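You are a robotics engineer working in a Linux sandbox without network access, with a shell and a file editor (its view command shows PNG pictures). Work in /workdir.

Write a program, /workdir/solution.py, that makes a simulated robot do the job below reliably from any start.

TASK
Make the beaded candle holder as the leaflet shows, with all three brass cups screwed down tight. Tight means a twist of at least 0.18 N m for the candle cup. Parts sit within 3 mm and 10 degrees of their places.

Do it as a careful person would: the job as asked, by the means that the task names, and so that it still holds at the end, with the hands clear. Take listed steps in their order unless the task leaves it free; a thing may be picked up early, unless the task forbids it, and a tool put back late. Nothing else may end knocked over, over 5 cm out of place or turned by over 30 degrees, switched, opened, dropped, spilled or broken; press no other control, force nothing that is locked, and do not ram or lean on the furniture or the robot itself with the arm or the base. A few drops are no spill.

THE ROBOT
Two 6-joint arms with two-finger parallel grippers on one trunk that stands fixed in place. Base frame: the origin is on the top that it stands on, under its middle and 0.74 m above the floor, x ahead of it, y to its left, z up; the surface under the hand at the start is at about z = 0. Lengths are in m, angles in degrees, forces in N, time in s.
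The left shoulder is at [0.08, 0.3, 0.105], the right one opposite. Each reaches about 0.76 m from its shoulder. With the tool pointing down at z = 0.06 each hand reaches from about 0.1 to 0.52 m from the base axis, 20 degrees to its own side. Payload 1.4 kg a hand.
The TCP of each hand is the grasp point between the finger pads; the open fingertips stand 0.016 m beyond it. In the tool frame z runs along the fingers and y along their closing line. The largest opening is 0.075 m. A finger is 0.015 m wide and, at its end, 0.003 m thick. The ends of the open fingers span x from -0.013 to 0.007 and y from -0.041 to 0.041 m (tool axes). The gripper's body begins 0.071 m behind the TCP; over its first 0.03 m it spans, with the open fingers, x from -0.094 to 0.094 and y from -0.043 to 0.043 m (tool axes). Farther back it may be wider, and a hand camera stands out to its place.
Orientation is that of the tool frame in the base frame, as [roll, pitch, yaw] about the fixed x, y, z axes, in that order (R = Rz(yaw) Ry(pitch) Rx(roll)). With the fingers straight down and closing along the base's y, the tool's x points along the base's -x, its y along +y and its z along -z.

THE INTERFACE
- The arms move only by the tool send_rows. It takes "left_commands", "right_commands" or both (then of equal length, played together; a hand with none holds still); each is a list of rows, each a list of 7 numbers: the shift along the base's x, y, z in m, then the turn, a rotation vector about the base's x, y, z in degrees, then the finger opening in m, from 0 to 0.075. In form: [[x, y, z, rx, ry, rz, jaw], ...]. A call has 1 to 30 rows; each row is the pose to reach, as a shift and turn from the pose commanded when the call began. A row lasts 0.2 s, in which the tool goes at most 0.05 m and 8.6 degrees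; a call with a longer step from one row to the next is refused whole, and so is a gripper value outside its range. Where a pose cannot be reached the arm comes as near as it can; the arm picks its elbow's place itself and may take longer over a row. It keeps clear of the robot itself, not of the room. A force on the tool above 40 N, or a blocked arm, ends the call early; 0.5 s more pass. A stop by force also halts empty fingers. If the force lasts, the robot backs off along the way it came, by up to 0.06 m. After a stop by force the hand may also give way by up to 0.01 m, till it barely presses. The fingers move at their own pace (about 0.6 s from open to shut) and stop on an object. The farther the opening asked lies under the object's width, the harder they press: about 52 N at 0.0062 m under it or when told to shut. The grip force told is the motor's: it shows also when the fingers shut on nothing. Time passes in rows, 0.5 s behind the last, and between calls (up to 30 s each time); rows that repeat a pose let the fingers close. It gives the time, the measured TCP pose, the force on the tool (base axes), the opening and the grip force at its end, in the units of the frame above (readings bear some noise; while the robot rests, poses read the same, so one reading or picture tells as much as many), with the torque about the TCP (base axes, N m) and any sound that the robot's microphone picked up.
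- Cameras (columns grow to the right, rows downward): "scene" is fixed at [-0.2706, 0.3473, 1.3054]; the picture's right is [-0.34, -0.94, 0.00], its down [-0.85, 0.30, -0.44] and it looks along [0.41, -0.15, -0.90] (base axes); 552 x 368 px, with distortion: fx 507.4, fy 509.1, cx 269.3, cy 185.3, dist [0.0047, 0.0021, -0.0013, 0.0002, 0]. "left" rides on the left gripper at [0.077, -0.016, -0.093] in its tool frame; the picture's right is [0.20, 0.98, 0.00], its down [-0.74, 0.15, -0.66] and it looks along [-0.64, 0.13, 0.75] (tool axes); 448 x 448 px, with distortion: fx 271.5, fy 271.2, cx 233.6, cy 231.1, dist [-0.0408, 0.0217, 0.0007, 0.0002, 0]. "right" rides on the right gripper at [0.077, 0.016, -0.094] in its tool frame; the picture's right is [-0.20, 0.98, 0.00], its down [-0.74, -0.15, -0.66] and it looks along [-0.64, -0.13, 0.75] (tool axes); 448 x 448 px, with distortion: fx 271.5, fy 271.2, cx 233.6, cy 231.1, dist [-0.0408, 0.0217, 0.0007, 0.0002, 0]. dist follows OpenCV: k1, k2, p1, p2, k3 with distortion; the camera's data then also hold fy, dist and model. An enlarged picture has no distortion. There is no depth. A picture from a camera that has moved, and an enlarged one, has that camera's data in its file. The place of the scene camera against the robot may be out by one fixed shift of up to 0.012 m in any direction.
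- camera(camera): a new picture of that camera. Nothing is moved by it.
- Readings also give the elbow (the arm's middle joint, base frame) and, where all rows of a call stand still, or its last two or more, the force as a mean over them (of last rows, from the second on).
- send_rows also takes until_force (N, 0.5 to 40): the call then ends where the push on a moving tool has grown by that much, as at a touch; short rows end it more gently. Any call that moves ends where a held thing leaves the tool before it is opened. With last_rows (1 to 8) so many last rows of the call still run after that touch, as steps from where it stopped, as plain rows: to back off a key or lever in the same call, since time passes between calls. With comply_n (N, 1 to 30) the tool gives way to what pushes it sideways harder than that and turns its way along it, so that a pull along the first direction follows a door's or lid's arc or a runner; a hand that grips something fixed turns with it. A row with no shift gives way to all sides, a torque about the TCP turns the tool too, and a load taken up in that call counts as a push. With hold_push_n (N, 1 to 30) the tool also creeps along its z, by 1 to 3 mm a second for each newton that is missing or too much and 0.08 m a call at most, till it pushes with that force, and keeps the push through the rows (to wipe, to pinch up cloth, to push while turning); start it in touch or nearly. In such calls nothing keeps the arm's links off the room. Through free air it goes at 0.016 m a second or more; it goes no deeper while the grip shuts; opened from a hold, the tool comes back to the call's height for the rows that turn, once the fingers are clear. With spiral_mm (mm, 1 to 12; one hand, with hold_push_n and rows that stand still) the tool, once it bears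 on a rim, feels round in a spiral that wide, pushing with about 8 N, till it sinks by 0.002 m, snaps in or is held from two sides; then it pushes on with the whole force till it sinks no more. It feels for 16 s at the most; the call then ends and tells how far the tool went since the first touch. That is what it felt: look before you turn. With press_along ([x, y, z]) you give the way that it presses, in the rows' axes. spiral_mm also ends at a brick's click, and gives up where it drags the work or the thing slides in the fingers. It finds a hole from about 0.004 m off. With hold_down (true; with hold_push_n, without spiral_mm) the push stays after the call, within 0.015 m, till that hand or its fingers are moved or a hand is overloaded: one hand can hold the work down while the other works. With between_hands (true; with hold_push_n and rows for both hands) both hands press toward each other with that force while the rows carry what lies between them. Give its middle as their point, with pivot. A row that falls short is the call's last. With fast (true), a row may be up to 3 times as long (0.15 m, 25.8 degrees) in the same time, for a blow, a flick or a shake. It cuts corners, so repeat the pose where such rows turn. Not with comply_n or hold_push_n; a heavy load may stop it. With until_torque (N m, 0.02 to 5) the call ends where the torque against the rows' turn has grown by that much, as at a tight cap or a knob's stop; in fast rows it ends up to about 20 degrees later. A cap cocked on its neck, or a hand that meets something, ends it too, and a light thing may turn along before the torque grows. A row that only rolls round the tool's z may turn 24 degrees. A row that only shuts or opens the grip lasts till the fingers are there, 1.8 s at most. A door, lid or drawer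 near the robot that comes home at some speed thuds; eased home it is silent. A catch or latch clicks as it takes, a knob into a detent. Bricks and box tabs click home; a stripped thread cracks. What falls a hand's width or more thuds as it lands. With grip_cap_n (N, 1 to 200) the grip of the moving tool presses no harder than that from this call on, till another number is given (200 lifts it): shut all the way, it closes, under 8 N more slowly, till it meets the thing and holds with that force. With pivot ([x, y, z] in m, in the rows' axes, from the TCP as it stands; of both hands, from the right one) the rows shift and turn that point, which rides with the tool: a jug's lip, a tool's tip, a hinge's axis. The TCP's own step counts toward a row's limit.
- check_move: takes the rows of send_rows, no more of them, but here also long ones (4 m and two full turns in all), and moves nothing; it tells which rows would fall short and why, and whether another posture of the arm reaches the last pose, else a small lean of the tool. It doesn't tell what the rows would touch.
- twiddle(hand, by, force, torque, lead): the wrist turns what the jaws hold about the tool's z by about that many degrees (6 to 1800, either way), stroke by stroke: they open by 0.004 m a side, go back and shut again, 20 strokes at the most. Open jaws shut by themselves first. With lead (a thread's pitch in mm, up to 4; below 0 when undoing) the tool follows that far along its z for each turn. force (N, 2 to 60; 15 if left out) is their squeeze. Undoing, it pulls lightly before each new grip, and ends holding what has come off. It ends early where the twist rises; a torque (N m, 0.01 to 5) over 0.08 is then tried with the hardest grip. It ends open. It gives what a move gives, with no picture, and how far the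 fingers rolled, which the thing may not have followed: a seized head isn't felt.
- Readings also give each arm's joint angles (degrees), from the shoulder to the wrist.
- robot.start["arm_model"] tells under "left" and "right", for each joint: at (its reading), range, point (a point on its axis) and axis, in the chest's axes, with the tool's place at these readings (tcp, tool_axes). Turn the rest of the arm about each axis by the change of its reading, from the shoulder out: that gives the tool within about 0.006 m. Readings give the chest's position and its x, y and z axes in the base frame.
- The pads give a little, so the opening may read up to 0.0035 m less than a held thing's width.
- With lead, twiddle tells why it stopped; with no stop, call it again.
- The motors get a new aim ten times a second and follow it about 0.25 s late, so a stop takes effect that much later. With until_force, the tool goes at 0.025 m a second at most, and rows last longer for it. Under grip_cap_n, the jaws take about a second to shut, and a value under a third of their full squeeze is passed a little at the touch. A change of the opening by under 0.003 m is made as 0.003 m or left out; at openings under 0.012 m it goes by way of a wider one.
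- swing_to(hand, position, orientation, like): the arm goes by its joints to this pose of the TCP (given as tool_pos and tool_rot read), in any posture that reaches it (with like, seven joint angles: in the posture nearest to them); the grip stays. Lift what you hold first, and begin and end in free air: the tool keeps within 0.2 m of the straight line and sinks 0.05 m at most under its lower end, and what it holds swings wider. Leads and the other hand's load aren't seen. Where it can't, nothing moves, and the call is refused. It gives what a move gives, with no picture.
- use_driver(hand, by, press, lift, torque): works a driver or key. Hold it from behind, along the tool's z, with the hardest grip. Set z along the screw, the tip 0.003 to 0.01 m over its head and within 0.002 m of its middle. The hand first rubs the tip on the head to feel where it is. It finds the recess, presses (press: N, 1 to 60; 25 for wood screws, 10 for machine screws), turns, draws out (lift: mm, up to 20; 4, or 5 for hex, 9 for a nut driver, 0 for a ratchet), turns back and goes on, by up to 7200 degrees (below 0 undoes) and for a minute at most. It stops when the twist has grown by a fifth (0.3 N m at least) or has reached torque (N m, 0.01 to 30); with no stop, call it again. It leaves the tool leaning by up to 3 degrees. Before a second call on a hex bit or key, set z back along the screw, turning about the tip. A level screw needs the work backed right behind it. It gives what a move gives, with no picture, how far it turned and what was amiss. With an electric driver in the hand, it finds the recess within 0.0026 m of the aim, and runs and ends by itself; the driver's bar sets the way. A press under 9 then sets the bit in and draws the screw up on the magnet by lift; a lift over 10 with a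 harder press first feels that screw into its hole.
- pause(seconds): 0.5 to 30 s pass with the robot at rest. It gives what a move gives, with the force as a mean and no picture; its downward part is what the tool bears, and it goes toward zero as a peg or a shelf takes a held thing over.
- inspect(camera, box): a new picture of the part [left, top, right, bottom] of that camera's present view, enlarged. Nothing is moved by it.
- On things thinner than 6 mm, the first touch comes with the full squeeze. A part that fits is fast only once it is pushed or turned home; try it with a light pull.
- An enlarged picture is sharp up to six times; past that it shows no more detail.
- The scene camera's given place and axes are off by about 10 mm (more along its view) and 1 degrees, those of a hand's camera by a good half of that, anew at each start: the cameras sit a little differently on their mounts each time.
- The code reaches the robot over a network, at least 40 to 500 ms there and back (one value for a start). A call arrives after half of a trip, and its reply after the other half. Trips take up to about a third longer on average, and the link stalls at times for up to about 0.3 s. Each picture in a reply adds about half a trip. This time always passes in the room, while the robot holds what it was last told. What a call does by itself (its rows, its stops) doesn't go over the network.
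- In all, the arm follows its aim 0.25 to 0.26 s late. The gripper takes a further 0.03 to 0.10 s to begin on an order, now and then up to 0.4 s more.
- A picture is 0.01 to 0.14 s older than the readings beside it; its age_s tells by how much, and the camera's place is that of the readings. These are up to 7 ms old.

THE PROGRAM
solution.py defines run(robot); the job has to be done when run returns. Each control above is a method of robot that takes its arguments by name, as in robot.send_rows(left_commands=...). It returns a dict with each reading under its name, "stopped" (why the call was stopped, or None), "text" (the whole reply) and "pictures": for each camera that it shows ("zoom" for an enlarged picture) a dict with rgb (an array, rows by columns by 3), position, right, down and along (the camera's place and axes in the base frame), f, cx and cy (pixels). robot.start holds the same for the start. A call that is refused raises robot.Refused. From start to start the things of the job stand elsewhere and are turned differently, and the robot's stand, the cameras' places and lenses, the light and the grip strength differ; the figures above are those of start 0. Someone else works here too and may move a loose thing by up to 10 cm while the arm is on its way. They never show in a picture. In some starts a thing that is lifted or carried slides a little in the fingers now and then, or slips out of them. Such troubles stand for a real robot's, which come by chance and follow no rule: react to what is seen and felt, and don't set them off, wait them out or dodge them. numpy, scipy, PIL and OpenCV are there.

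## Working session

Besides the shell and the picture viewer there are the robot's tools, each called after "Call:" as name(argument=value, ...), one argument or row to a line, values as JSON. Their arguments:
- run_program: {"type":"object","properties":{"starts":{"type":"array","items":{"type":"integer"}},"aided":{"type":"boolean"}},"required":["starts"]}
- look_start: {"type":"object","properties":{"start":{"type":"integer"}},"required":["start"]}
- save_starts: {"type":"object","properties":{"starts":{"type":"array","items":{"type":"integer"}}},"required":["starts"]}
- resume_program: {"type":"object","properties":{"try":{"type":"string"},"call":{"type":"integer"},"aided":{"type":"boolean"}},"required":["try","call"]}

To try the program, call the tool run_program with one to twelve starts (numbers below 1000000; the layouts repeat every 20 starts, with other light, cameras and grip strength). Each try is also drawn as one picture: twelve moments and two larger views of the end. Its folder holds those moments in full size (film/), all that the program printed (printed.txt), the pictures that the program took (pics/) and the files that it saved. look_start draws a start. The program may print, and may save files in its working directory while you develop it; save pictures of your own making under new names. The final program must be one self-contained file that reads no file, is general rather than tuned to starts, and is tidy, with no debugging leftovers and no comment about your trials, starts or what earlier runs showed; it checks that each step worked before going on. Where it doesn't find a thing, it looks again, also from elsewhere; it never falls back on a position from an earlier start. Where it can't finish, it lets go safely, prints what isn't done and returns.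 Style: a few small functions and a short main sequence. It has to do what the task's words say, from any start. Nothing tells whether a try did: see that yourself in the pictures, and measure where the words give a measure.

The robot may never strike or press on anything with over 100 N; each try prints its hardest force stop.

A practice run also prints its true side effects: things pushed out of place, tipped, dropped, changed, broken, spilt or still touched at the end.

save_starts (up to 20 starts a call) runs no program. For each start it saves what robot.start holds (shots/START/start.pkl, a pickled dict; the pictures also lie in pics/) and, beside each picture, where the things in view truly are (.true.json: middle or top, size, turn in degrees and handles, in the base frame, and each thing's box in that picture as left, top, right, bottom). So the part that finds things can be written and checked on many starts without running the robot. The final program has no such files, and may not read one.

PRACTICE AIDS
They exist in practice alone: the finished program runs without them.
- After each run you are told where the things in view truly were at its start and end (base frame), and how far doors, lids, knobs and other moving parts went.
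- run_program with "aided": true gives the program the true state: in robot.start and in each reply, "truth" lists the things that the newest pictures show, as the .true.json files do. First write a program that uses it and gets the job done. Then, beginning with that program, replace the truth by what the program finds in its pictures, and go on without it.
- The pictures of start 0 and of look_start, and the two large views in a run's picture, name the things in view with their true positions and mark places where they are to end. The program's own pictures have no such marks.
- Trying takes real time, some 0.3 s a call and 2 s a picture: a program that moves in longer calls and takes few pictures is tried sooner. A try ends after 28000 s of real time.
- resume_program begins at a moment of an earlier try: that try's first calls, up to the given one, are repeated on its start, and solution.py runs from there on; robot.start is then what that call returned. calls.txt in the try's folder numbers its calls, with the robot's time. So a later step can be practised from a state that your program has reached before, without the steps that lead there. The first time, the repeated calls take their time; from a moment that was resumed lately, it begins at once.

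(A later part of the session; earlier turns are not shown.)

```bash
cd /workdir && cat src/70_assemble.py src/80_main.py dev/log.py dev/wrap.py dev/build.sh dev/off.py; ls runs | tail -5
```

```text
# ---------------------------------------------------------------- putting parts on the rods

SITE_SPREAD = np.array([0.004, 0.004, 0.003, 0.5, 0.5, 1.5])
SECOND_TRIES = [(0, 0), (0.002, 0), (-0.002, 0), (0.004, 0), (-0.004, 0), (0, 0.002), (0, -0.002)]
CUP_CAUGHT = 0.0135  # height of a cup's middle over the tip where the thread begins
TURN_FORCE, SEATED_TORQUE, TIGHT_TORQUE = 28, 0.15, 0.3


def fit_site(bench, views, rod):
    """The foot's pose as it appears to one hand near a rod."""
    def moved(values):
        return bench.foot @ shift(RODS[rod] * [1, 1, 0.5] + values[:3]) @ turn(values[3:]) @ shift(-RODS[rod] * [1, 1, 0.5])

    def misfit(values):
        return np.concatenate([found.misfit(moved(values), found.view.camera()) for found in marks])

    values, covered = np.zeros(6), [bench.stack_top(n) + 0.002 for n in range(3)]
    masks = [stack_free(bench, view, np.ones(view.rgb.shape[:2], np.uint8)) for view in views]
    for tolerance, reach in ((8, 14), (4, 7), (2, 3), (1.5, 2.5)):
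        marks = [foot_marks(view, moved(values), reach).within(mask) for view, mask in zip(views, masks)]
        marks += [rod_marks(view, moved(values), reach, covered) for view in views]
        values = robust_fit(misfit, np.zeros(6), SITE_SPREAD, tolerance, begin=values, steps=3)
    log("  site", values[:3] * 1e3, values[3:], [len(m.points) for m in marks], np.median(abs(misfit(values))), site=(marks, moved(values)))
    if (abs(misfit(values)) < 1.2).sum() < 15 * len(views):
        raise Trouble("the foot is not where it was")
    return moved(values)


def align(bench, arm, rod, heading, views, aside):
    """Brings the held part just over a rod's tip. Returns the foot's pose as seen from there."""
    site, height = fit_site(bench, views, rod), arm.load.kind.height / 2 + 0.004
    for look in (True, False):
        goal = on_rod(site, rod, height, heading) @ shift([*aside, 0]) @ inverse(arm.load.pose)
        if look:
            arm.glide(shift(Z * 0.004) @ goal, 0.008)
        arm.settle(goal, 0.001 if look else 0.0005, 2 if look else 4)
        if look:
            site = fit_site(bench, views + [arm.look()], rod)
            look_at_load(arm)
    log("  aligned", (arm.pose() - goal)[:3, 3] * 1e3, truth=(bench, arm, rod))
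    return site


def put_on(bench, arm, rod):
    """Sets the held part's hole onto a rod. Returns the foot's pose and the range of the hand's headings."""
    kind = arm.load.kind
    _, *headings = best_headings(bench, arm, rod, arm.load)
    heading = np.mean(headings)
    travel(bench, arm, waiting(bench.foot, rod, kind, heading) @ inverse(arm.load.pose))
    views = [arm.look()]
    look_at_load(arm)
    depth, enough = (0.006, 0.0025) if kind is CUP else (0.008, 0.0055)
    for aside in SECOND_TRIES:
        if not fit_for_rod(bench, arm, rod):
            break
        site = align(bench, arm, rod, heading, views, aside)
        lower(arm, shift(site[:3, 2] * (-0.004 - depth)) @ on_rod(site, rod, kind.height / 2 + 0.004, heading)
              @ shift([*aside, 0]) @ inverse(arm.load.pose), 6)
        look_at_load(arm)
        bottom = apply(inverse(site) @ arm.pose() @ arm.load.pose, Z * -kind.height / 2) - RODS[rod]
        log("  bottom", bottom * 1e3, truth=(bench, arm, rod))
        if bottom[2] < -enough and np.hypot(*bottom[:2]) < 0.005:
            return site, headings
        arm.glide(shift(Z * (0.006 - bottom[2])) @ arm.pose(), 0.004)
        look_at_load(arm)
    raise Trouble(f"the {kind.name} does not go onto the rod")


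def slide_down(bench, arm, rod):
    """Takes a bead that is on a rod as far down as the hand can go, and lets it go."""
    kind, start, drop = arm.load.kind, arm.pose(), 0
    to_seat = (start @ arm.load.pose)[2, 3] - bench.stack_top(rod) - kind.height / 2 - 0.002
    hand = hand_spheres(arm, kind.grip_width + JAW_ROOM)
    for further in np.linspace(0, max(to_seat, 0), 25):
        if merit(bench, arm, [shift(Z * -further) @ start], hand, [rod]) < 0.15:
            break
        drop = further
    lower(arm, shift(Z * -drop) @ start, 10, 0.004)
    let_go(arm)
    arm.glide(shift(Z * 0.02) @ start, 0.01)


def height_on_rod(bench, arm, rod, kind, heading, lean):
    """Looks for a part on top of a rod's stack. Returns how far above its place it is, or None."""
    arm.set_jaw(0.06)
    travel(bench, arm, waiting(bench.foot, rod, kind, heading) @ kind.grip(lean))
    site = fit_site(bench, [arm.look()], rod)
    seat = on_rod(site, rod, seat_height(bench, rod, kind), heading)
    pose = find_part(arm, kind, seat[:3, 3], 0.008, [np.eye(4)])
    if pose is not None and np.hypot(*(pose - seat)[:2, 3]) < 0.006:
        return (pose - seat)[2, 3]


def swing(arm, site, rod, height, start, end, grip):
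    """Postures that turn the hand about a rod, from one heading to another."""
    headings = np.linspace(start, end, int(abs(end - start) / 6) + 2)[1:]
    return [arm.joints_for(on_rod(site, rod, height, heading) @ grip) for heading in [*headings, end]]


def heading_of(arm):
    return bearing(arm.pose()[:3, 1]) - 90


def screw_down(bench, arm, rod, site, headings):
    """Turns the held cup down its thread, stroke by stroke, and tightens it."""
    (last, first), grip, turned = headings, inverse(arm.load.pose), 0
    arm.set_jaw(0, TURN_FORCE)
    here, torques = np.mean(headings), []
    arm.play(swing(arm, site, rod, CUP_CAUGHT - 0.0005, here, first, grip))
    for _ in range(int(2400 / (first - last))):
        height = max(CUP_CAUGHT - 0.0005 - turned / 360e3, 0.009)
        stopped = arm.play(swing(arm, site, rod, height, first, last, grip), until_torque=SEATED_TORQUE)
        here = first - (first - heading_of(arm) + 10) % 360 + 10
        turned += first - here
        log("  stroke", turned, arm.reply[arm.hand + "_moment"], arm.force(), arm.opening(), (stopped or "")[:70], truth=(bench, arm, rod))
        check_grip(arm)
        arm.set_jaw(CUP.grip_width + 0.008)
        arm.play(swing(arm, site, rod, height, here, first, grip))
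        arm.settle(on_rod(site, rod, height, first) @ grip, 0.001, 2)
        arm.set_jaw(0, TURN_FORCE)
        if stopped and tighten(arm, site, rod, height, first, grip):
            let_go(arm)
            arm.glide(shift(Z * 0.02) @ arm.pose(), 0.01)
            return
    raise Trouble("the cup does not get tight")


def tighten(arm, site, rod, height, heading, grip):
    """Turns on in small steps. Tells whether the twist rose to that of a tight cup."""
    torques = []
    for step in range(1, 11):
        arm.play(swing(arm, site, rod, height, heading - 4 * step + 4, heading - 4 * step, grip))
        torques.append(arm.reply[arm.hand + "_moment"][2])
        if min(torques[-2:]) > TIGHT_TORQUE and step > 1:
            break
    log("  tighten", torques)
    return min(torques[-2:]) > TIGHT_TORQUE


# ---------------------------------------------------------------- the job

def clear_hands(bench):
    """Stands down whatever is held and lifts the hands out of the work."""
    for arm in bench.arms:
        if arm.load and arm.opening() > 0.012:
            arm.glide(shift(Z * 0.02) @ arm.pose(), 0.01)
            stand_down(bench, arm, [])
        arm.load = None


def add_part(bench, kind, rod):
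    log("STEP", kind.name, rod, state=bench)
    for _ in range(6):
        try:
            arm = fetch(bench, kind, rod)
            site, headings = put_on(bench, arm, rod)
            axis = arm.load.pose[:3, 2]
            lean = np.degrees(np.arctan2(-axis[0], -axis[2]))
            if kind is CUP:
                screw_down(bench, arm, rod, site, headings)
            else:
                slide_down(bench, arm, rod)
            height = height_on_rod(bench, arm, rod, kind, np.mean(headings), lean)
            log("DONE", kind.name, rod, height and height * 1e3)
            if height is not None and abs(height) < 0.004:
                bench.stacks[rod].append(kind)
                return
        except Trouble as trouble:
            print("Trying again:", trouble)
            clear_hands(bench)
        look_round(bench)
    raise Trouble(f"the {kind.name} could not be put on")


def run(robot):
    bench = Bench(robot)
    survey(bench)
    for kind, rod in ORDER:
        add_part(bench, kind, rod)
    for arm in bench.arms:
        travel(bench, arm, arm.polar(*REST[arm.hand]))


_R = None; _T = {}
def _fmt(x):
    if isinstance(x, np.ndarray): return '[' + ' '.join('%.1f' % v for v in x.ravel()) + ']'
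    if isinstance(x, (float, np.floating)): return '%.4f' % x if abs(x) < .1 else '%.2f' % x
    return str(x)
_LOG = open('log.txt', 'w')
def log(*a, show=None, site=None, truth=None, state=None, short=None):
    a = list(a)
    if short is not None:
        a = [l[:200] for l in short.split('\n') if 'short' in l or 'reach' in l or 'sound' in l or 'heard' in l]
        if not a: return
    if state is not None: save_state(state)
    if show:
        s, k, p = show; im = np.ascontiguousarray(s.view.rgb.astype('u1'))
        for u in s.pixels(p, s.edges(k, p)[0]):
            if abs(u).max() < 3e3: cv2.circle(im, (int(u[0] * 16), int(u[1] * 16)), 16, (255, 0, 0), -1, cv2.LINE_AA, 4)
        cv2.imwrite(f'fit_{_R.n:04d}.jpg', im[..., ::-1])
        pickle.dump((dict(s.view.__dict__, arm=s.view.arm.hand, error=s.view.arm.error, load=None, rgb=cv2.imencode('.png', s.view.rgb.astype('u1'))[1]), k.name, p), open(f'fit_{_R.n:04d}.pkl', 'wb'))
    if site:
        marks, p = site; v = marks[-1].view; im = np.ascontiguousarray(v.rgb.astype('u1'))
        for m in marks:
            if m.view is v:
                for u, e in zip(m.pixels, m.misfit(p, v.camera())):
                    cv2.circle(im, (int(u[0] * 16), int(u[1] * 16)), 16, (255, 0, 0) if abs(e) > 1.2 else (0, 0, 255), -1, cv2.LINE_AA, 4)
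        cv2.imwrite(f'site_{_R.n:04d}.jpg', im[..., ::-1])
    if truth and _R.truth:
        b, arm, rod = truth
        for t in _R.truth:
            if t['name'] == 'slate foot': _T['foot'] = t
        L = [t for t in _R.truth if arm.load and t['name'] == arm.load.kind.name]
        if L and 'foot' in _T:
            f = _T['foot']; tip = apply(level_pose([*f['centre'][:2], f['yaw'] + 90]), RODS[rod])
            t = min(L, key=lambda t: np.linalg.norm(t['centre'] - tip))
            a += ['TRUE', (t['centre'] - tip - Z * arm.load.kind.height / 2) * 1e3, t['tilt'], t['yaw']]
    print(_R.n, *map(_fmt, a), file=_LOG, flush=True)
_print = print
def print(*a, **k):
    if 'file' not in k: log('PRINT', *a)
    _print(*a, **k)
def save_state(bench, extra=None):
    d = dict(bench.__dict__, arms=[{k: v for k, v in a.__dict__.items() if k not in ('robot', 'reply', 'wide_view')} for a in bench.arms])
    d['wide'] = [dict(a.wide_view.__dict__, arm=None, rgb=np.zeros((448, 1))) for a in bench.arms]
    d['loose'] = [dict(p.__dict__, kind=p.kind.name) for p in bench.loose]
    d['stacks'] = [[k.name for k in s] for s in bench.stacks]
    pickle.dump((d, extra), open(f'state_{_R.n}.pkl', 'wb'))
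def load_state(run, n):
    d, extra = pickle.load(open(f'/workdir/runs/{run}/state_{n}.pkl', 'rb'))
    bench = Bench.__new__(Bench); K = {k.name: k for k in KINDS}
    bench.__dict__.update(d); bench.arms = []
    for e, w in zip(d['arms'], d['wide']):
        a = Arm.__new__(Arm); a.__dict__.update(e, robot=_R, reply=_R.r.pause(seconds=.5))
        a.wide_view = View.__new__(View); a.wide_view.__dict__.update(w, arm=a); bench.arms.append(a)
    _R.n += 2
    bench.stacks = [[K[k] for k in s] for s in d['stacks']]
    bench.loose = [Part(K[p['kind']], p['pose']) for p in d['loose']]
    return bench
_run = run
def run(robot):
    global _R, Bench, survey, ORDER
    _R = Counted(robot)
    if robot.start['time_s'] > 1:
        name, n = open('/workdir/dev/resume.txt').read().split()
        _R.n = int(n); b = load_state(name, int(n)); _add = add_part; done = [sum(map(len, b.stacks))]
        def add(bench, kind, rod):
            if done[0] > 0: done[0] -= 1
            else: _add(bench, kind, rod)
        globals().update(add_part=add, Bench=lambda r: b, survey=lambda b: None)
    _run(_R)
    log('END', _R.last.get('time_s'))


# ======== development only
import pickle, os, time
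np.set_printoptions(precision=4, suppress=True, linewidth=170)
class Counted:
    def __init__(s, robot, n=0): s.r, s.n, s.start, s.Refused, s.truth, s.last = robot, n, robot.start, robot.Refused, robot.start.get('truth'), robot.start
    def __getattr__(s, name):
        def call(**k):
            s.n += 1
            r = getattr(s.r, name)(**k)
            if r.get('truth'): s.truth = r['truth']
            s.last = r
            return r
        return call
def dump_views(views, name='views.pkl'):
    pickle.dump([dict(v.__dict__, arm=v.arm.hand, error=v.arm.error, rgb=v.rgb.astype('u1')) for v in views], open(name, 'wb'))
#!/bin/bash
# build.sh [extra files]: src/*.py + extras -> solution.py
cd /workdir; cat src/*.py "$@" > solution.py; python -m pyflakes solution.py 2>/dev/null | head; python -m py_compile solution.py
"""offline helpers: exec src, rebuild views"""
import glob,pickle,sys,time,json
sys.path.insert(0,'/workdir/dev')
from mont import mont
for f in sorted(glob.glob('/workdir/src/*.py')): exec(compile(open(f).read(),f,'exec'))
def log(*a,**k): pass
np.set_printoptions(precision=4,suppress=True,linewidth=170)
def mkarm(h,err=None):
    a=Arm.__new__(Arm);a.hand=h;a.error=np.zeros(17) if err is None else err;a.load=None;return a
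def mkview(d,arms):
    v=View.__new__(View);v.__dict__.update(d);v.arm=arms[d['arm']];v.load=None;v.rgb=d['rgb'].astype('f4');return v
def dots(im,U,c=(255,0,0),k=1):
    for u in np.reshape(U,(-1,2)):
        if abs(u).max()<5e3: cv2.circle(im,(int(round(u[0]*16)),int(round(u[1]*16))),k*16,c,-1,cv2.LINE_AA,4)
def truth(s):
    L={}
    for c in('scene','left','right'):
        for t in json.load(open(f'/workdir/shots/{s%20}/pics/000_{c}.true.json'))['things']: L[t['name'],tuple(t['centre'])]=t
    return list(L.values())
def load(run):
    """bench, survey views, close views, truth list (centre in calibrated frame)"""
    f=sorted(glob.glob(f'/workdir/runs/{run}/state_*.pkl'),key=lambda f:int(f.split('_')[-1][:-4]))[0]
    d,T=pickle.load(open(f,'rb'));b=Bench.__new__(Bench);b.__dict__.update(d)
    arms={e['hand']:mkarm(e['hand'],e['error']) for e in d['arms']};b.arms=list(arms.values());b.loose=[]
    V=[mkview(x,arms) for x in pickle.load(open(f'/workdir/runs/{run}/views.pkl','rb'))]
    try: C=[mkview(x,arms) for x in pickle.load(open(f'/workdir/runs/{run}/close.pkl','rb'))]
    except FileNotFoundError: C=[]
    tf=[t for t in T if t['name']=='slate foot'][0]['centre']
    for t in T: t['p']=apply(b.foot,np.array(t['centre'])-[tf[0],tf[1],0])
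    return b,V,C,T
def u8(v): return np.ascontiguousarray(v.rgb.astype('u1'))
020_start6
021_start6
022_start6
023_start6
024_start6
```

View /workdir/start0/pics/000_scene.png

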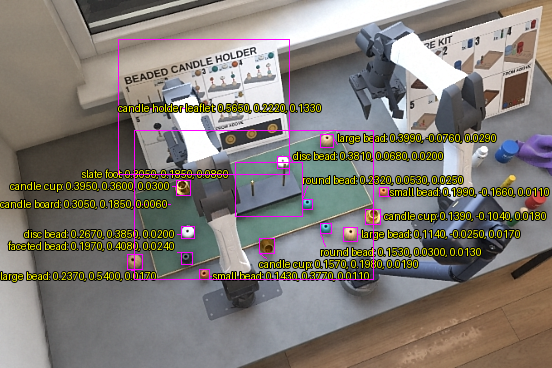

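```bash
cd /workdir && cat runs/023_start6/log.txt | cut -c1-220 | head -120; ls runs/023_start6 | head -80
```

```text
68 calibrated 25 5 3747 0.34
68 STEP large bead 0
71   find large bead [-4.6 -2.4 2.7] 0.54 0.95
71 pick large bead left [323.4 443.6 28.6] 2.59 25.49 1.73
80   load [-1.5 -0.4 7.2] [-1.5 -0.4 0.2] 1.04 0.96 0.0357
83   load [-1.6 -0.3 6.9] [-0.2 0.1 -0.3] 0.65 0.97 0.0357
83   site [1.0 -0.3 1.0] [-0.0 -0.2 -0.1] [53, 40] 0.26
87   site [1.2 -0.1 0.7] [-0.1 -0.4 -0.1] [52, 43, 40, 41] 0.31
88   load [-1.2 -0.3 6.9] [0.4 -0.0 -0.0] 0.0815 0.95 0.0357
92   aligned [-0.6 0.4 -0.8] TRUE [0.0 0.0 2.5] 0 153.00
93   lower [-0.5 0.5 2.3] [0.5 0.0 0.7] 
94   lower [0.0 0.6 0.5] [-0.2 0.1 0.3] 
95   load [-1.4 -0.3 7.0] [-0.2 0.0 0.2] 0.0444 0.97 0.0357
95   bottom [0.3 0.7 -7.5] TRUE [0.0 0.0 -8.5] 1 153.00
96   lower [1.0 -0.3 -0.6] [-1.4 0.2 1.3] 
101   site [1.3 -0.2 0.6] [-0.1 -0.2 -0.2] [51, 33] 0.21
102   find large bead [-0.4 0.0 1.7] 0.52 0.87
102 DONE large bead 0 1.71
102 STEP large bead 1
106   find large bead [-1.5 -0.5 3.4] 0.11 0.97
106 pick large bead left [222.5 -6.5 28.5] 3.38 30.07 1.31
114   load [-1.2 0.1 6.8] [-1.2 0.1 -0.2] 0.22 0.96 0.0367
117   load [-1.0 0.0 6.8] [0.3 -0.1 0.0] 0.24 0.92 0.0367
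117   site [0.7 -0.4 1.4] [-0.1 -0.1 -0.1] [87, 62] 0.18
120   site [0.7 -0.5 1.5] [-0.1 -0.2 -0.1] [89, 41, 62, 65] 0.20
121   load [-1.0 -0.3 6.7] [-0.0 -0.3 -0.1] 0.23 0.96 0.0367
125   aligned [-0.4 -0.3 -0.7] TRUE [0.0 0.0 2.5] 0 108.00
126   lower [-0.3 -0.4 2.1] [1.3 0.9 1.0] 
127   lower [-0.2 -0.5 -0.4] [0.7 -1.3 0.9] 
128   load [-0.8 -0.1 6.6] [0.1 0.2 -0.1] 0.0630 0.92 0.0367
128   bottom [-0.3 -0.3 -8.4] TRUE [0.0 0.0 -8.5] 0 108.00
129   lower [0.6 0.6 0.0] [0.7 0.5 2.0] 
134   site [0.5 -0.8 1.3] [-0.1 -0.2 -0.2] [82, 55] 0.17
135   find large bead [-0.8 1.0 0.8] 0.41 0.88
135 DONE large bead 1 0.76
135 STEP large bead 2
140   find large bead [-3.9 0.0 5.6] 0.47 1.00
140 pick large bead right [500.1 -166.0 16.6] 5.49 30.04 17.23
147   load [-1.5 2.6 6.8] [-1.5 2.6 -0.2] 0.24 0.91 0.0360
150   load [-1.0 1.3 7.0] [0.5 -1.3 0.2] 0.19 0.95 0.0360
150   site [0.2 0.6 1.4] [0.2 0.2 0.0] [66, 64] 0.14
154   site [-0.1 0.6 1.4] [0.3 0.1 -0.0] [66, 59, 64, 62] 0.29
155   load [-1.7 1.3 6.8] [-0.6 -0.0 -0.2] 1.43 0.95 0.0357
159   aligned [0.3 -0.2 -2.4] TRUE [0.0 -1.0 0.5] 0 61.00
160   lower [0.5 -0.5 6.9] [0.1 -1.8 -1.8] stopped in row 3 (right hand): the force on the tool changed
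161   lower [0.7 -0.6 6.1] [-1.0 -1.8 -2.3] stopped in row 2 (right hand): the force on the tool changed
162   load [-1.5 1.4 7.0] [0.1 0.2 0.2] 0.11 0.92 0.0357
162   bottom [0.5 -0.6 -2.2] TRUE [0.0 -1.0 -3.5] 0 61.00
164   load [-1.7 0.8 6.7] [-0.2 -0.6 -0.3] 0.27 0.92 0.0357
164   site [0.2 0.6 1.4] [0.2 0.2 0.0] [66, 64] 0.14
168   site [0.4 0.3 1.4] [0.4 0.0 -0.1] [66, 63, 64, 63] 0.40
169   load [-0.9 0.6 7.7] [0.8 -0.2 1.0] 0.38 0.93 0.0357
173   aligned [0.7 0.3 1.8] TRUE [1.0 2.0 5.5] 1 61.00
174   lower [0.6 0.0 13.9] [-0.7 -2.9 -1.9] stopped in row 2 (right hand): the force on the tool changed
175   load [-1.8 1.3 7.0] [-1.0 0.7 -0.7] 0.59 0.91 0.0357
175   bottom [1.4 2.7 7.1] TRUE [1.0 2.0 5.5] 1 61.00
177   load [-1.6 1.2 6.7] [0.2 -0.1 -0.3] 0.61 0.88 0.0357
177   site [0.2 0.6 1.4] [0.2 0.2 0.0] [66, 64] 0.14
181   site [0.4 0.1 1.6] [0.2 0.2 -0.1] [67, 62, 64, 63] 0.57
182   load [-1.3 0.8 7.2] [0.2 -0.4 0.5] 0.11 0.94 0.0357
184   aligned [0.3 0.0 -0.2] TRUE [-1.0 -2.0 2.5] 0 61.00
185   lower [0.0 -0.7 11.7] [-0.1 -2.4 -2.3] stopped in row 2 (right hand): the force on the tool changed
186   load [-1.3 1.5 7.1] [0.1 0.7 -0.1] 0.16 0.89 0.0357
186   bottom [-1.6 -2.3 3.8] TRUE [-1.0 -3.0 2.5] 0 61.00
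188   load [-1.3 1.4 7.1] [-0.0 -0.1 -0.0] 0.18 0.91 0.0357
188   site [0.2 0.6 1.4] [0.2 0.2 0.0] [66, 64] 0.14
192   site [0.8 0.7 0.6] [0.4 -0.1 -0.1] [67, 62, 64, 64] 0.53
193   load [-1.5 1.2 6.8] [-0.2 -0.2 -0.2] 0.30 0.90 0.0357
197   aligned [-0.7 -0.8 3.5] TRUE [1.0 2.0 5.5] 1 61.00
198   lower [-0.5 -0.8 16.4] [-1.1 -3.7 -2.0] stopped in row 3 (right hand): the force on the tool changed
199   load [-1.7 1.3 6.6] [-0.2 0.1 -0.2] 0.54 0.92 0.0357
199   bottom [1.5 3.1 8.7] TRUE [1.0 2.0 6.5] 1 61.00
201   load [-1.7 1.3 6.7] [0.0 -0.0 0.1] 0.27 0.92 0.0357
201   site [0.2 0.6 1.4] [0.2 0.2 0.0] [66, 64] 0.14
205   site [0.3 0.5 1.3] [0.3 0.1 -0.1] [66, 60, 64, 62] 0.22
206   load [-1.4 1.6 6.9] [0.3 0.2 0.2] 0.27 0.92 0.0357
210   aligned [0.3 0.4 -1.8] TRUE [-1.0 -4.0 0.5] 0 61.00
211   lower [0.3 -0.0 11.1] [-1.0 -2.8 -2.3] stopped in row 2 (right hand): the force on the tool changed
212   load [-1.8 1.3 6.6] [-0.4 -0.3 -0.3] 0.0740 0.90 0.0357
212   bottom [-1.3 -3.6 3.5] TRUE [-1.0 -4.0 2.5] 0 61.00
214   load [-1.6 1.1 6.9] [0.2 -0.2 0.3] 0.38 0.91 0.0357
214   site [0.2 0.6 1.4] [0.2 0.2 0.0] [66, 64] 0.14
217   site [0.1 0.5 1.5] [0.2 0.1 -0.1] [66, 63, 64, 63] 0.18
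218   load [-1.0 1.4 7.3] [0.6 0.3 0.4] 0.43 0.94 0.0357
221   aligned [-0.3 -0.0 0.2] TRUE [-2.0 1.0 3.5] 0 61.00
222   lower [-0.7 -0.2 11.5] [0.2 1.3 0.9] stopped in row 2 (right hand): the force on the tool changed
223   load [-1.4 1.5 6.9] [-0.4 0.1 -0.4] 0.21 0.90 0.0357
223   bottom [-2.5 1.1 4.1] TRUE [-2.0 0.0 2.5] 1 61.00
225   load [-1.5 1.1 6.9] [-0.1 -0.4 0.1] 4.92 0.91 0.0357
225   site [0.2 0.6 1.4] [0.2 0.2 0.0] [66, 64] 0.14
229   site [0.0 0.7 1.0] [0.2 0.1 -0.0] [66, 60, 64, 63] 0.35
230   load [-2.2 2.1 5.4] [-0.7 1.0 -1.5] 2.41 0.92 0.0357
233   aligned [0.1 0.3 0.0] TRUE [2.0 -1.0 0.5] 4 62.00
234   lower [0.2 -0.5 11.2] [-4.2 -8.0 -6.7] stopped in row 2 (right hand): the force on the tool changed
235   load [-2.0 1.5 6.4] [0.2 -0.6 0.9] 3.58 0.91 0.0357
235   bottom [3.6 -1.6 2.4] TRUE [1.0 -2.0 0.5] 4 62.00
237   load [-1.9 1.5 7.1] [0.1 0.0 0.7] 0.14 0.95 0.0357
237 PRINT Trying again: the large bead does not go onto the rod
243   lower [0.3 -1.1 7.8] [-0.5 -0.5 -0.5] stopped in row 2 (right hand): the force on the tool changed
243 stand [380.2 138.9 35.5] 0.73
295   find large bead [-3.8 1.6 3.0] 0.23 0.98
295 pick large bead right [380.2 137.6 28.5] 2.98 29.78 33.44
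303   load [0.3 1.3 6.7] [0.3 1.3 -0.3] 5.65 0.95 0.0360
306   load [0.3 1.6 7.0] [0.0 0.3 0.4] 5.18 0.94 0.0360
306   site [0.6 1.0 2.7] [0.1 0.1 -0.1] [60, 62] 0.14
310   site [-0.1 -0.5 2.6] [0.2 0.0 -0.2] [58, 59, 62, 63] 0.29
311   load [0.5 1.4 6.9] [0.2 -0.2 -0.2] 0.46 0.95 0.0360
315   aligned [0.9 0.6 -3.8] TRUE [0.0 0.0 0.5] 1 60.00
316   lower [0.7 -0.0 8.4] [1.5 3.2 3.4] stopped in row 2 (right hand): the force on the tool changed
317   load [0.3 1.7 6.9] [-0.2 0.3 0.0] 0.55 0.94 0.0357
317   bottom [0.5 0.4 0.5] TRUE [0.0 -1.0 0.5] 1 60.00
319   load [0.0 2.0 7.4] [-0.2 0.3 0.5] 0.24 0.94 0.0357
319   site [0.6 1.0 2.7] [0.1 0.1 -0.1] [60, 62] 0.14
323   site [0.2 -0.1 2.3] [0.2 -0.0 -0.2] [58, 62, 63, 64] 0.27
324   load [0.3 1.3 7.0] [0.3 -0.7 -0.4] 0.38 0.95 0.0357
328   aligned [0.2 0.5 2.7] TRUE [1.0 1.0 6.5] 1 60.00
329   lower [0.4 0.2 14.4] [-2.7 -5.5 -4.0] stopped in row 3 (right hand): the force on the tool changed
330   load [0.2 1.9 6.8] [-0.1 0.6 -0.2] 5.42 0.90 0.0357
330   bottom [0.1 3.9 6.7] TRUE [0.0 1.0 6.5] 1 60.00
332   load [0.3 1.3 6.9] [0.1 -0.6 0.1] 5.13 0.92 0.0357
calls.txt
film
film.png
fit_0071.jpg
fit_0071.pkl
fit_0080.jpg
fit_0080.pkl
fit_0083.jpg
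fit_0083.pkl
fit_0088.jpg
fit_0088.pkl
fit_0095.jpg
fit_0095.pkl
fit_0102.jpg
fit_0102.pkl
fit_0106.jpg
fit_0106.pkl
fit_0114.jpg
fit_0114.pkl
fit_0117.jpg
fit_0117.pkl
fit_0121.jpg
fit_0121.pkl
fit_0128.jpg
fit_0128.pkl
fit_0135.jpg
fit_0135.pkl
fit_0140.jpg
fit_0140.pkl
fit_0147.jpg
fit_0147.pkl
fit_0150.jpg
fit_0150.pkl
fit_0155.jpg
fit_0155.pkl
fit_0162.jpg
fit_0162.pkl
fit_0164.jpg
fit_0164.pkl
fit_0169.jpg
fit_0169.pkl
fit_0175.jpg
fit_0175.pkl
fit_0177.jpg
fit_0177.pkl
fit_0182.jpg
fit_0182.pkl
fit_0186.jpg
fit_0186.pkl
fit_0188.jpg
fit_0188.pkl
fit_0193.jpg
fit_0193.pkl
fit_0199.jpg
fit_0199.pkl
fit_0201.jpg
fit_0201.pkl
fit_0206.jpg
fit_0206.pkl
fit_0212.jpg
fit_0212.pkl
fit_0214.jpg
fit_0214.pkl
fit_0218.jpg
fit_0218.pkl
fit_0223.jpg
fit_0223.pkl
fit_0225.jpg
fit_0225.pkl
fit_0230.jpg
fit_0230.pkl
fit_0235.jpg
fit_0235.pkl
fit_0237.jpg
fit_0237.pkl
fit_0295.jpg
fit_0295.pkl
fit_0303.jpg
fit_0303.pkl
fit_0306.jpg
```

```bash
cd /workdir && cat dev/e7.py dev/e8.py dev/e9.py; cat runs/024_start6/log.txt 2>/dev/null | cut -c1-250 | head -30; head -c 1500 runs/024_start6/printed.txt
```

```text
def zoom_at(a,point,half):
    v=a.look();u=v.project(point);d=np.linalg.norm(point-v.camera()[:3,3]);h=max(40,half/d*v.focal[0])
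    u=np.clip(u,h,448-h)
    return [v,a.look([int(u[0]-h),int(u[1]-h),int(u[0]-h)+int(2*h),int(u[1]-h)+int(2*h)])]
def run(robot):
    R=Counted(robot);b=Bench(R);T={}
    look=Arm.look
    def keep():
        for t in R.truth or []: T[t['name'],tuple(t['centre'][:2])]=t
    def look2(s,box=None):
        v=look(s,box);v.truth=R.truth;keep();return v
    Arm.look=look2
    V=survey(b);dump_views(V)
    K={k.name:k for k in KINDS};b.tf=[t for t in T.values() if t['name']=='slate foot'][0]['centre']
    L=[t for t in T.values() if t['name'] in K]
    b.loose=[Part(K[t['name']],shift(tpos(b,t))) for t in L]
    save_state(b,list(T.values()));print(len(L))
    seen=set();C=[]
    for i in sorted(range(len(L)),key=lambda i:-(3<L[i]['tilt']<177)):
        t,p=L[i],b.loose[i];tilted=3<t['tilt']<177
        if not tilted and t['name'] in seen: continue
        if not tilted: seen.add(t['name'])
        for lean in (25,0)+(-15,)*tilted:
            (m,g),a=max(((grasps(b,p,a,lean),a) for a in b.arms),key=lambda e:e[0][0])
            if g is None: print('none',t['name'],lean,t['centre']);continue
            if lean<=0:
                g2=p.pose@turn(Z*(50 if lean==0 else -50))@inverse(p.pose)@g
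                if merit(b,a,[shift(Z*HOVER)@g2],hand_spheres(.06),p)>.3: g=g2
            for o in b.arms:
                if o is not a and gap(o.pose(),o.polar(*REST[o.hand]))>.03: travel(b,o,o.polar(*REST[o.hand]))
            try: travel(b,a,shift(Z*HOVER)@g)
            except Trouble as e: print(e,t['name'],lean,t['centre'],a.reply['text'][-200:]);continue
            if 'reach' in a.reply['text']: print(t['name'],lean,t['centre'],[l[:170] for l in a.reply['text'].split('\n') if 'reach' in l])
            for v in zoom_at(a,p.pose[:3,3],.04): v.index=i;C.append(v)
    dump_views(C,'close.pkl')
    R.inspect(camera='scene',box=[200,200,400,368])
import re
def run(robot):
    R=Counted(robot);b=Bench(R);a=b.arms[0]
    rise(a);sweep(a,a.polar(0,.28,.1,0))
    o=a.read_pose();out=[]
    def row(p): return [*(p-o)[:3,3],*rotation_vector(p@inverse(o)),.04]
    rs=np.linspace(.28,.077,30)
    for sw,z in ((0,.02),(0,.08),(0,.16),(-50,.02),(50,.02)):
        for lean in (-40,-30,-20,-10,0,10,25,40):
            for tw in (-120,-100,-80,-60,-30,0,30,60,80,100,120):
                if sw and (tw%60 or lean%20): continue
                P=[a.polar(sw,x,z,lean,tw) for x in rs];ok=[joint_room(a.joints_for(p))>1 for p in P]
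                if not any(ok): continue
                P=P[ok.index(True):];rr=rs[ok.index(True):]
                t=R.check_move(left_commands=[row(p) for p in P])['text']
                m=re.search(r'\(row (\d+): ([^;]*);',t)
                out.append((sw,z,lean,tw,rr[int(m[1])-1] if m else 0,m[2] if m else '',t))
    pickle.dump(out,open('lim.pkl','wb'))
def run(robot):
    def pos(r): return np.array(r['right_tool_pos'])*1e3
    def step(d,n=2,**k):
        return robot.send_rows(right_commands=[[*(np.array(d)/1e3),0,0,0,0]]*n,**k)
    step([-15,-15,8],4)
    r=step([0,0,-6],4);p0=pos(r);c=np.zeros(3)
    for name,d,m in (('z-',[0,0,-1],4),('z+',[0,0,1],12),('z-',[0,0,-1],12),('r+',[.6,.8,0],6),('r-',[-.6,-.8,0],8),('t+',[-.8,.6,0],6),('t-',[.8,-.6,0],8)):
        o=[]
        for i in range(m):
            r=step(d);c+=d;e=pos(r)-p0-c;r2=robot.pause(seconds=1);e2=pos(r2)-p0-c
            o.append('%.1f,%.1f,%.1f'%(e@[.6,.8,0],e@[-.8,.6,0],e[2])+('' if abs(e2-e).max()<.25 else '>%.1f,%.1f,%.1f'%(e2@[.6,.8,0],e2@[-.8,.6,0],e2[2])))
        print(name,*o)
    print(r['text'])
z- 0.1,0.2,-0.5 0.6,0.4,-0.5 0.6,0.6,0.6 1.0,0.6,-0.4
z+ 1.2,0.9,-0.7 1.5,0.9,1.3 1.0,2.2,3.0 0.8,2.0,3.1 0.7,1.8,2.2 1.1,1.8,3.8 1.0,1.7,2.5 0.1,2.1,1.6 0.1,1.8,0.7 0.5,1.7,2.4>0.6,2.1,2.7 0.2,1.7,2.7 0.9,2.2,2.7
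z- 1.0,2.2,3.5 0.9,2.2,2.6 0.8,1.9,0.5 1.1,2.2,0.8 1.4,2.6,1.0 1.0,2.0,-0.4 0.9,2.1,0.5 1.2,2.1,1.6 1.0,2.2,1.6 0.6,1.5,1.7 0.8,2.1,1.2>0.9,1.6,0.8 1.2,1.7,1.5
r+ 0.3,1.3,1.4 -0.7,1.2,1.4 1.0,1.3,4.7 0.6,2.1,4.3 0.6,3.1,3.8>0.9,2.5,3.9 0.4,2.3,3.8
r- 1.5,2.5,3.6 1.9,2.4,2.3 1.5,2.5,0.7 1.5,2.1,0.8 1.4,1.9,0.2>1.4,2.6,-0.1 1.8,1.8,0.2>1.7,2.2,-0.2 2.1,2.7,0.1>1.8,2.4,0.3 1.9,2.0,0.6
t+ 1.8,1.7,0.8 1.6,2.1,0.7 1.6,1.2,0.7 1.5,1.5,1.0 1.0,2.1,0.9 1.1,1.4,0.7
t- 0.7,2.4,0.9>0.6,2.1,1.0 0.9,2.3,0.9 1.1,2.3,1.0 1.2,2.5,0.9 1.2,2.5,1.0 1.2,3.4,1.2 1.6,2.4,1.1 1.7,2.7,1.4
time_s: 413.7
left_tool_pos: [0.165, 0.4751, 0.2412]
left_tool_rot: [-177.0, 22.0, -112.0]
left_wrist_force: [0.4, 0.3, -0.9]
left_moment: [0.06, 0.01, 0.04]
left_opening: 0.0597
left_grasp_force: 0.0
left_joint angles: [-60.7, -18.8, 0.0, 92.8, 83.9, 89.8, 6.8]
left_elbow: [0.028, 0.243, 0.3551]
right_tool_pos: [0.2691, 0.1086, 0.2118]
right_tool_rot: [177.7, 34.2, -119.5]
right_wrist_force: [-0.5, 0.8, -0.8]
right_moment: [0.04, -0.01, -0.04]
right_opening: 0.0357
right_grasp_force: 17.3
right_joint angles: [62.3, 23.0, 0.0, 60.6, 62.1, 88.7, 1.5]
right_elbow: [0.117, -0.1909, 0.348]
right joints allow a turn about the tool's z of: [120.0, -120.0]
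chest position: [-0.0001, -0.0001, 0.1049]
chest axes: [[
```

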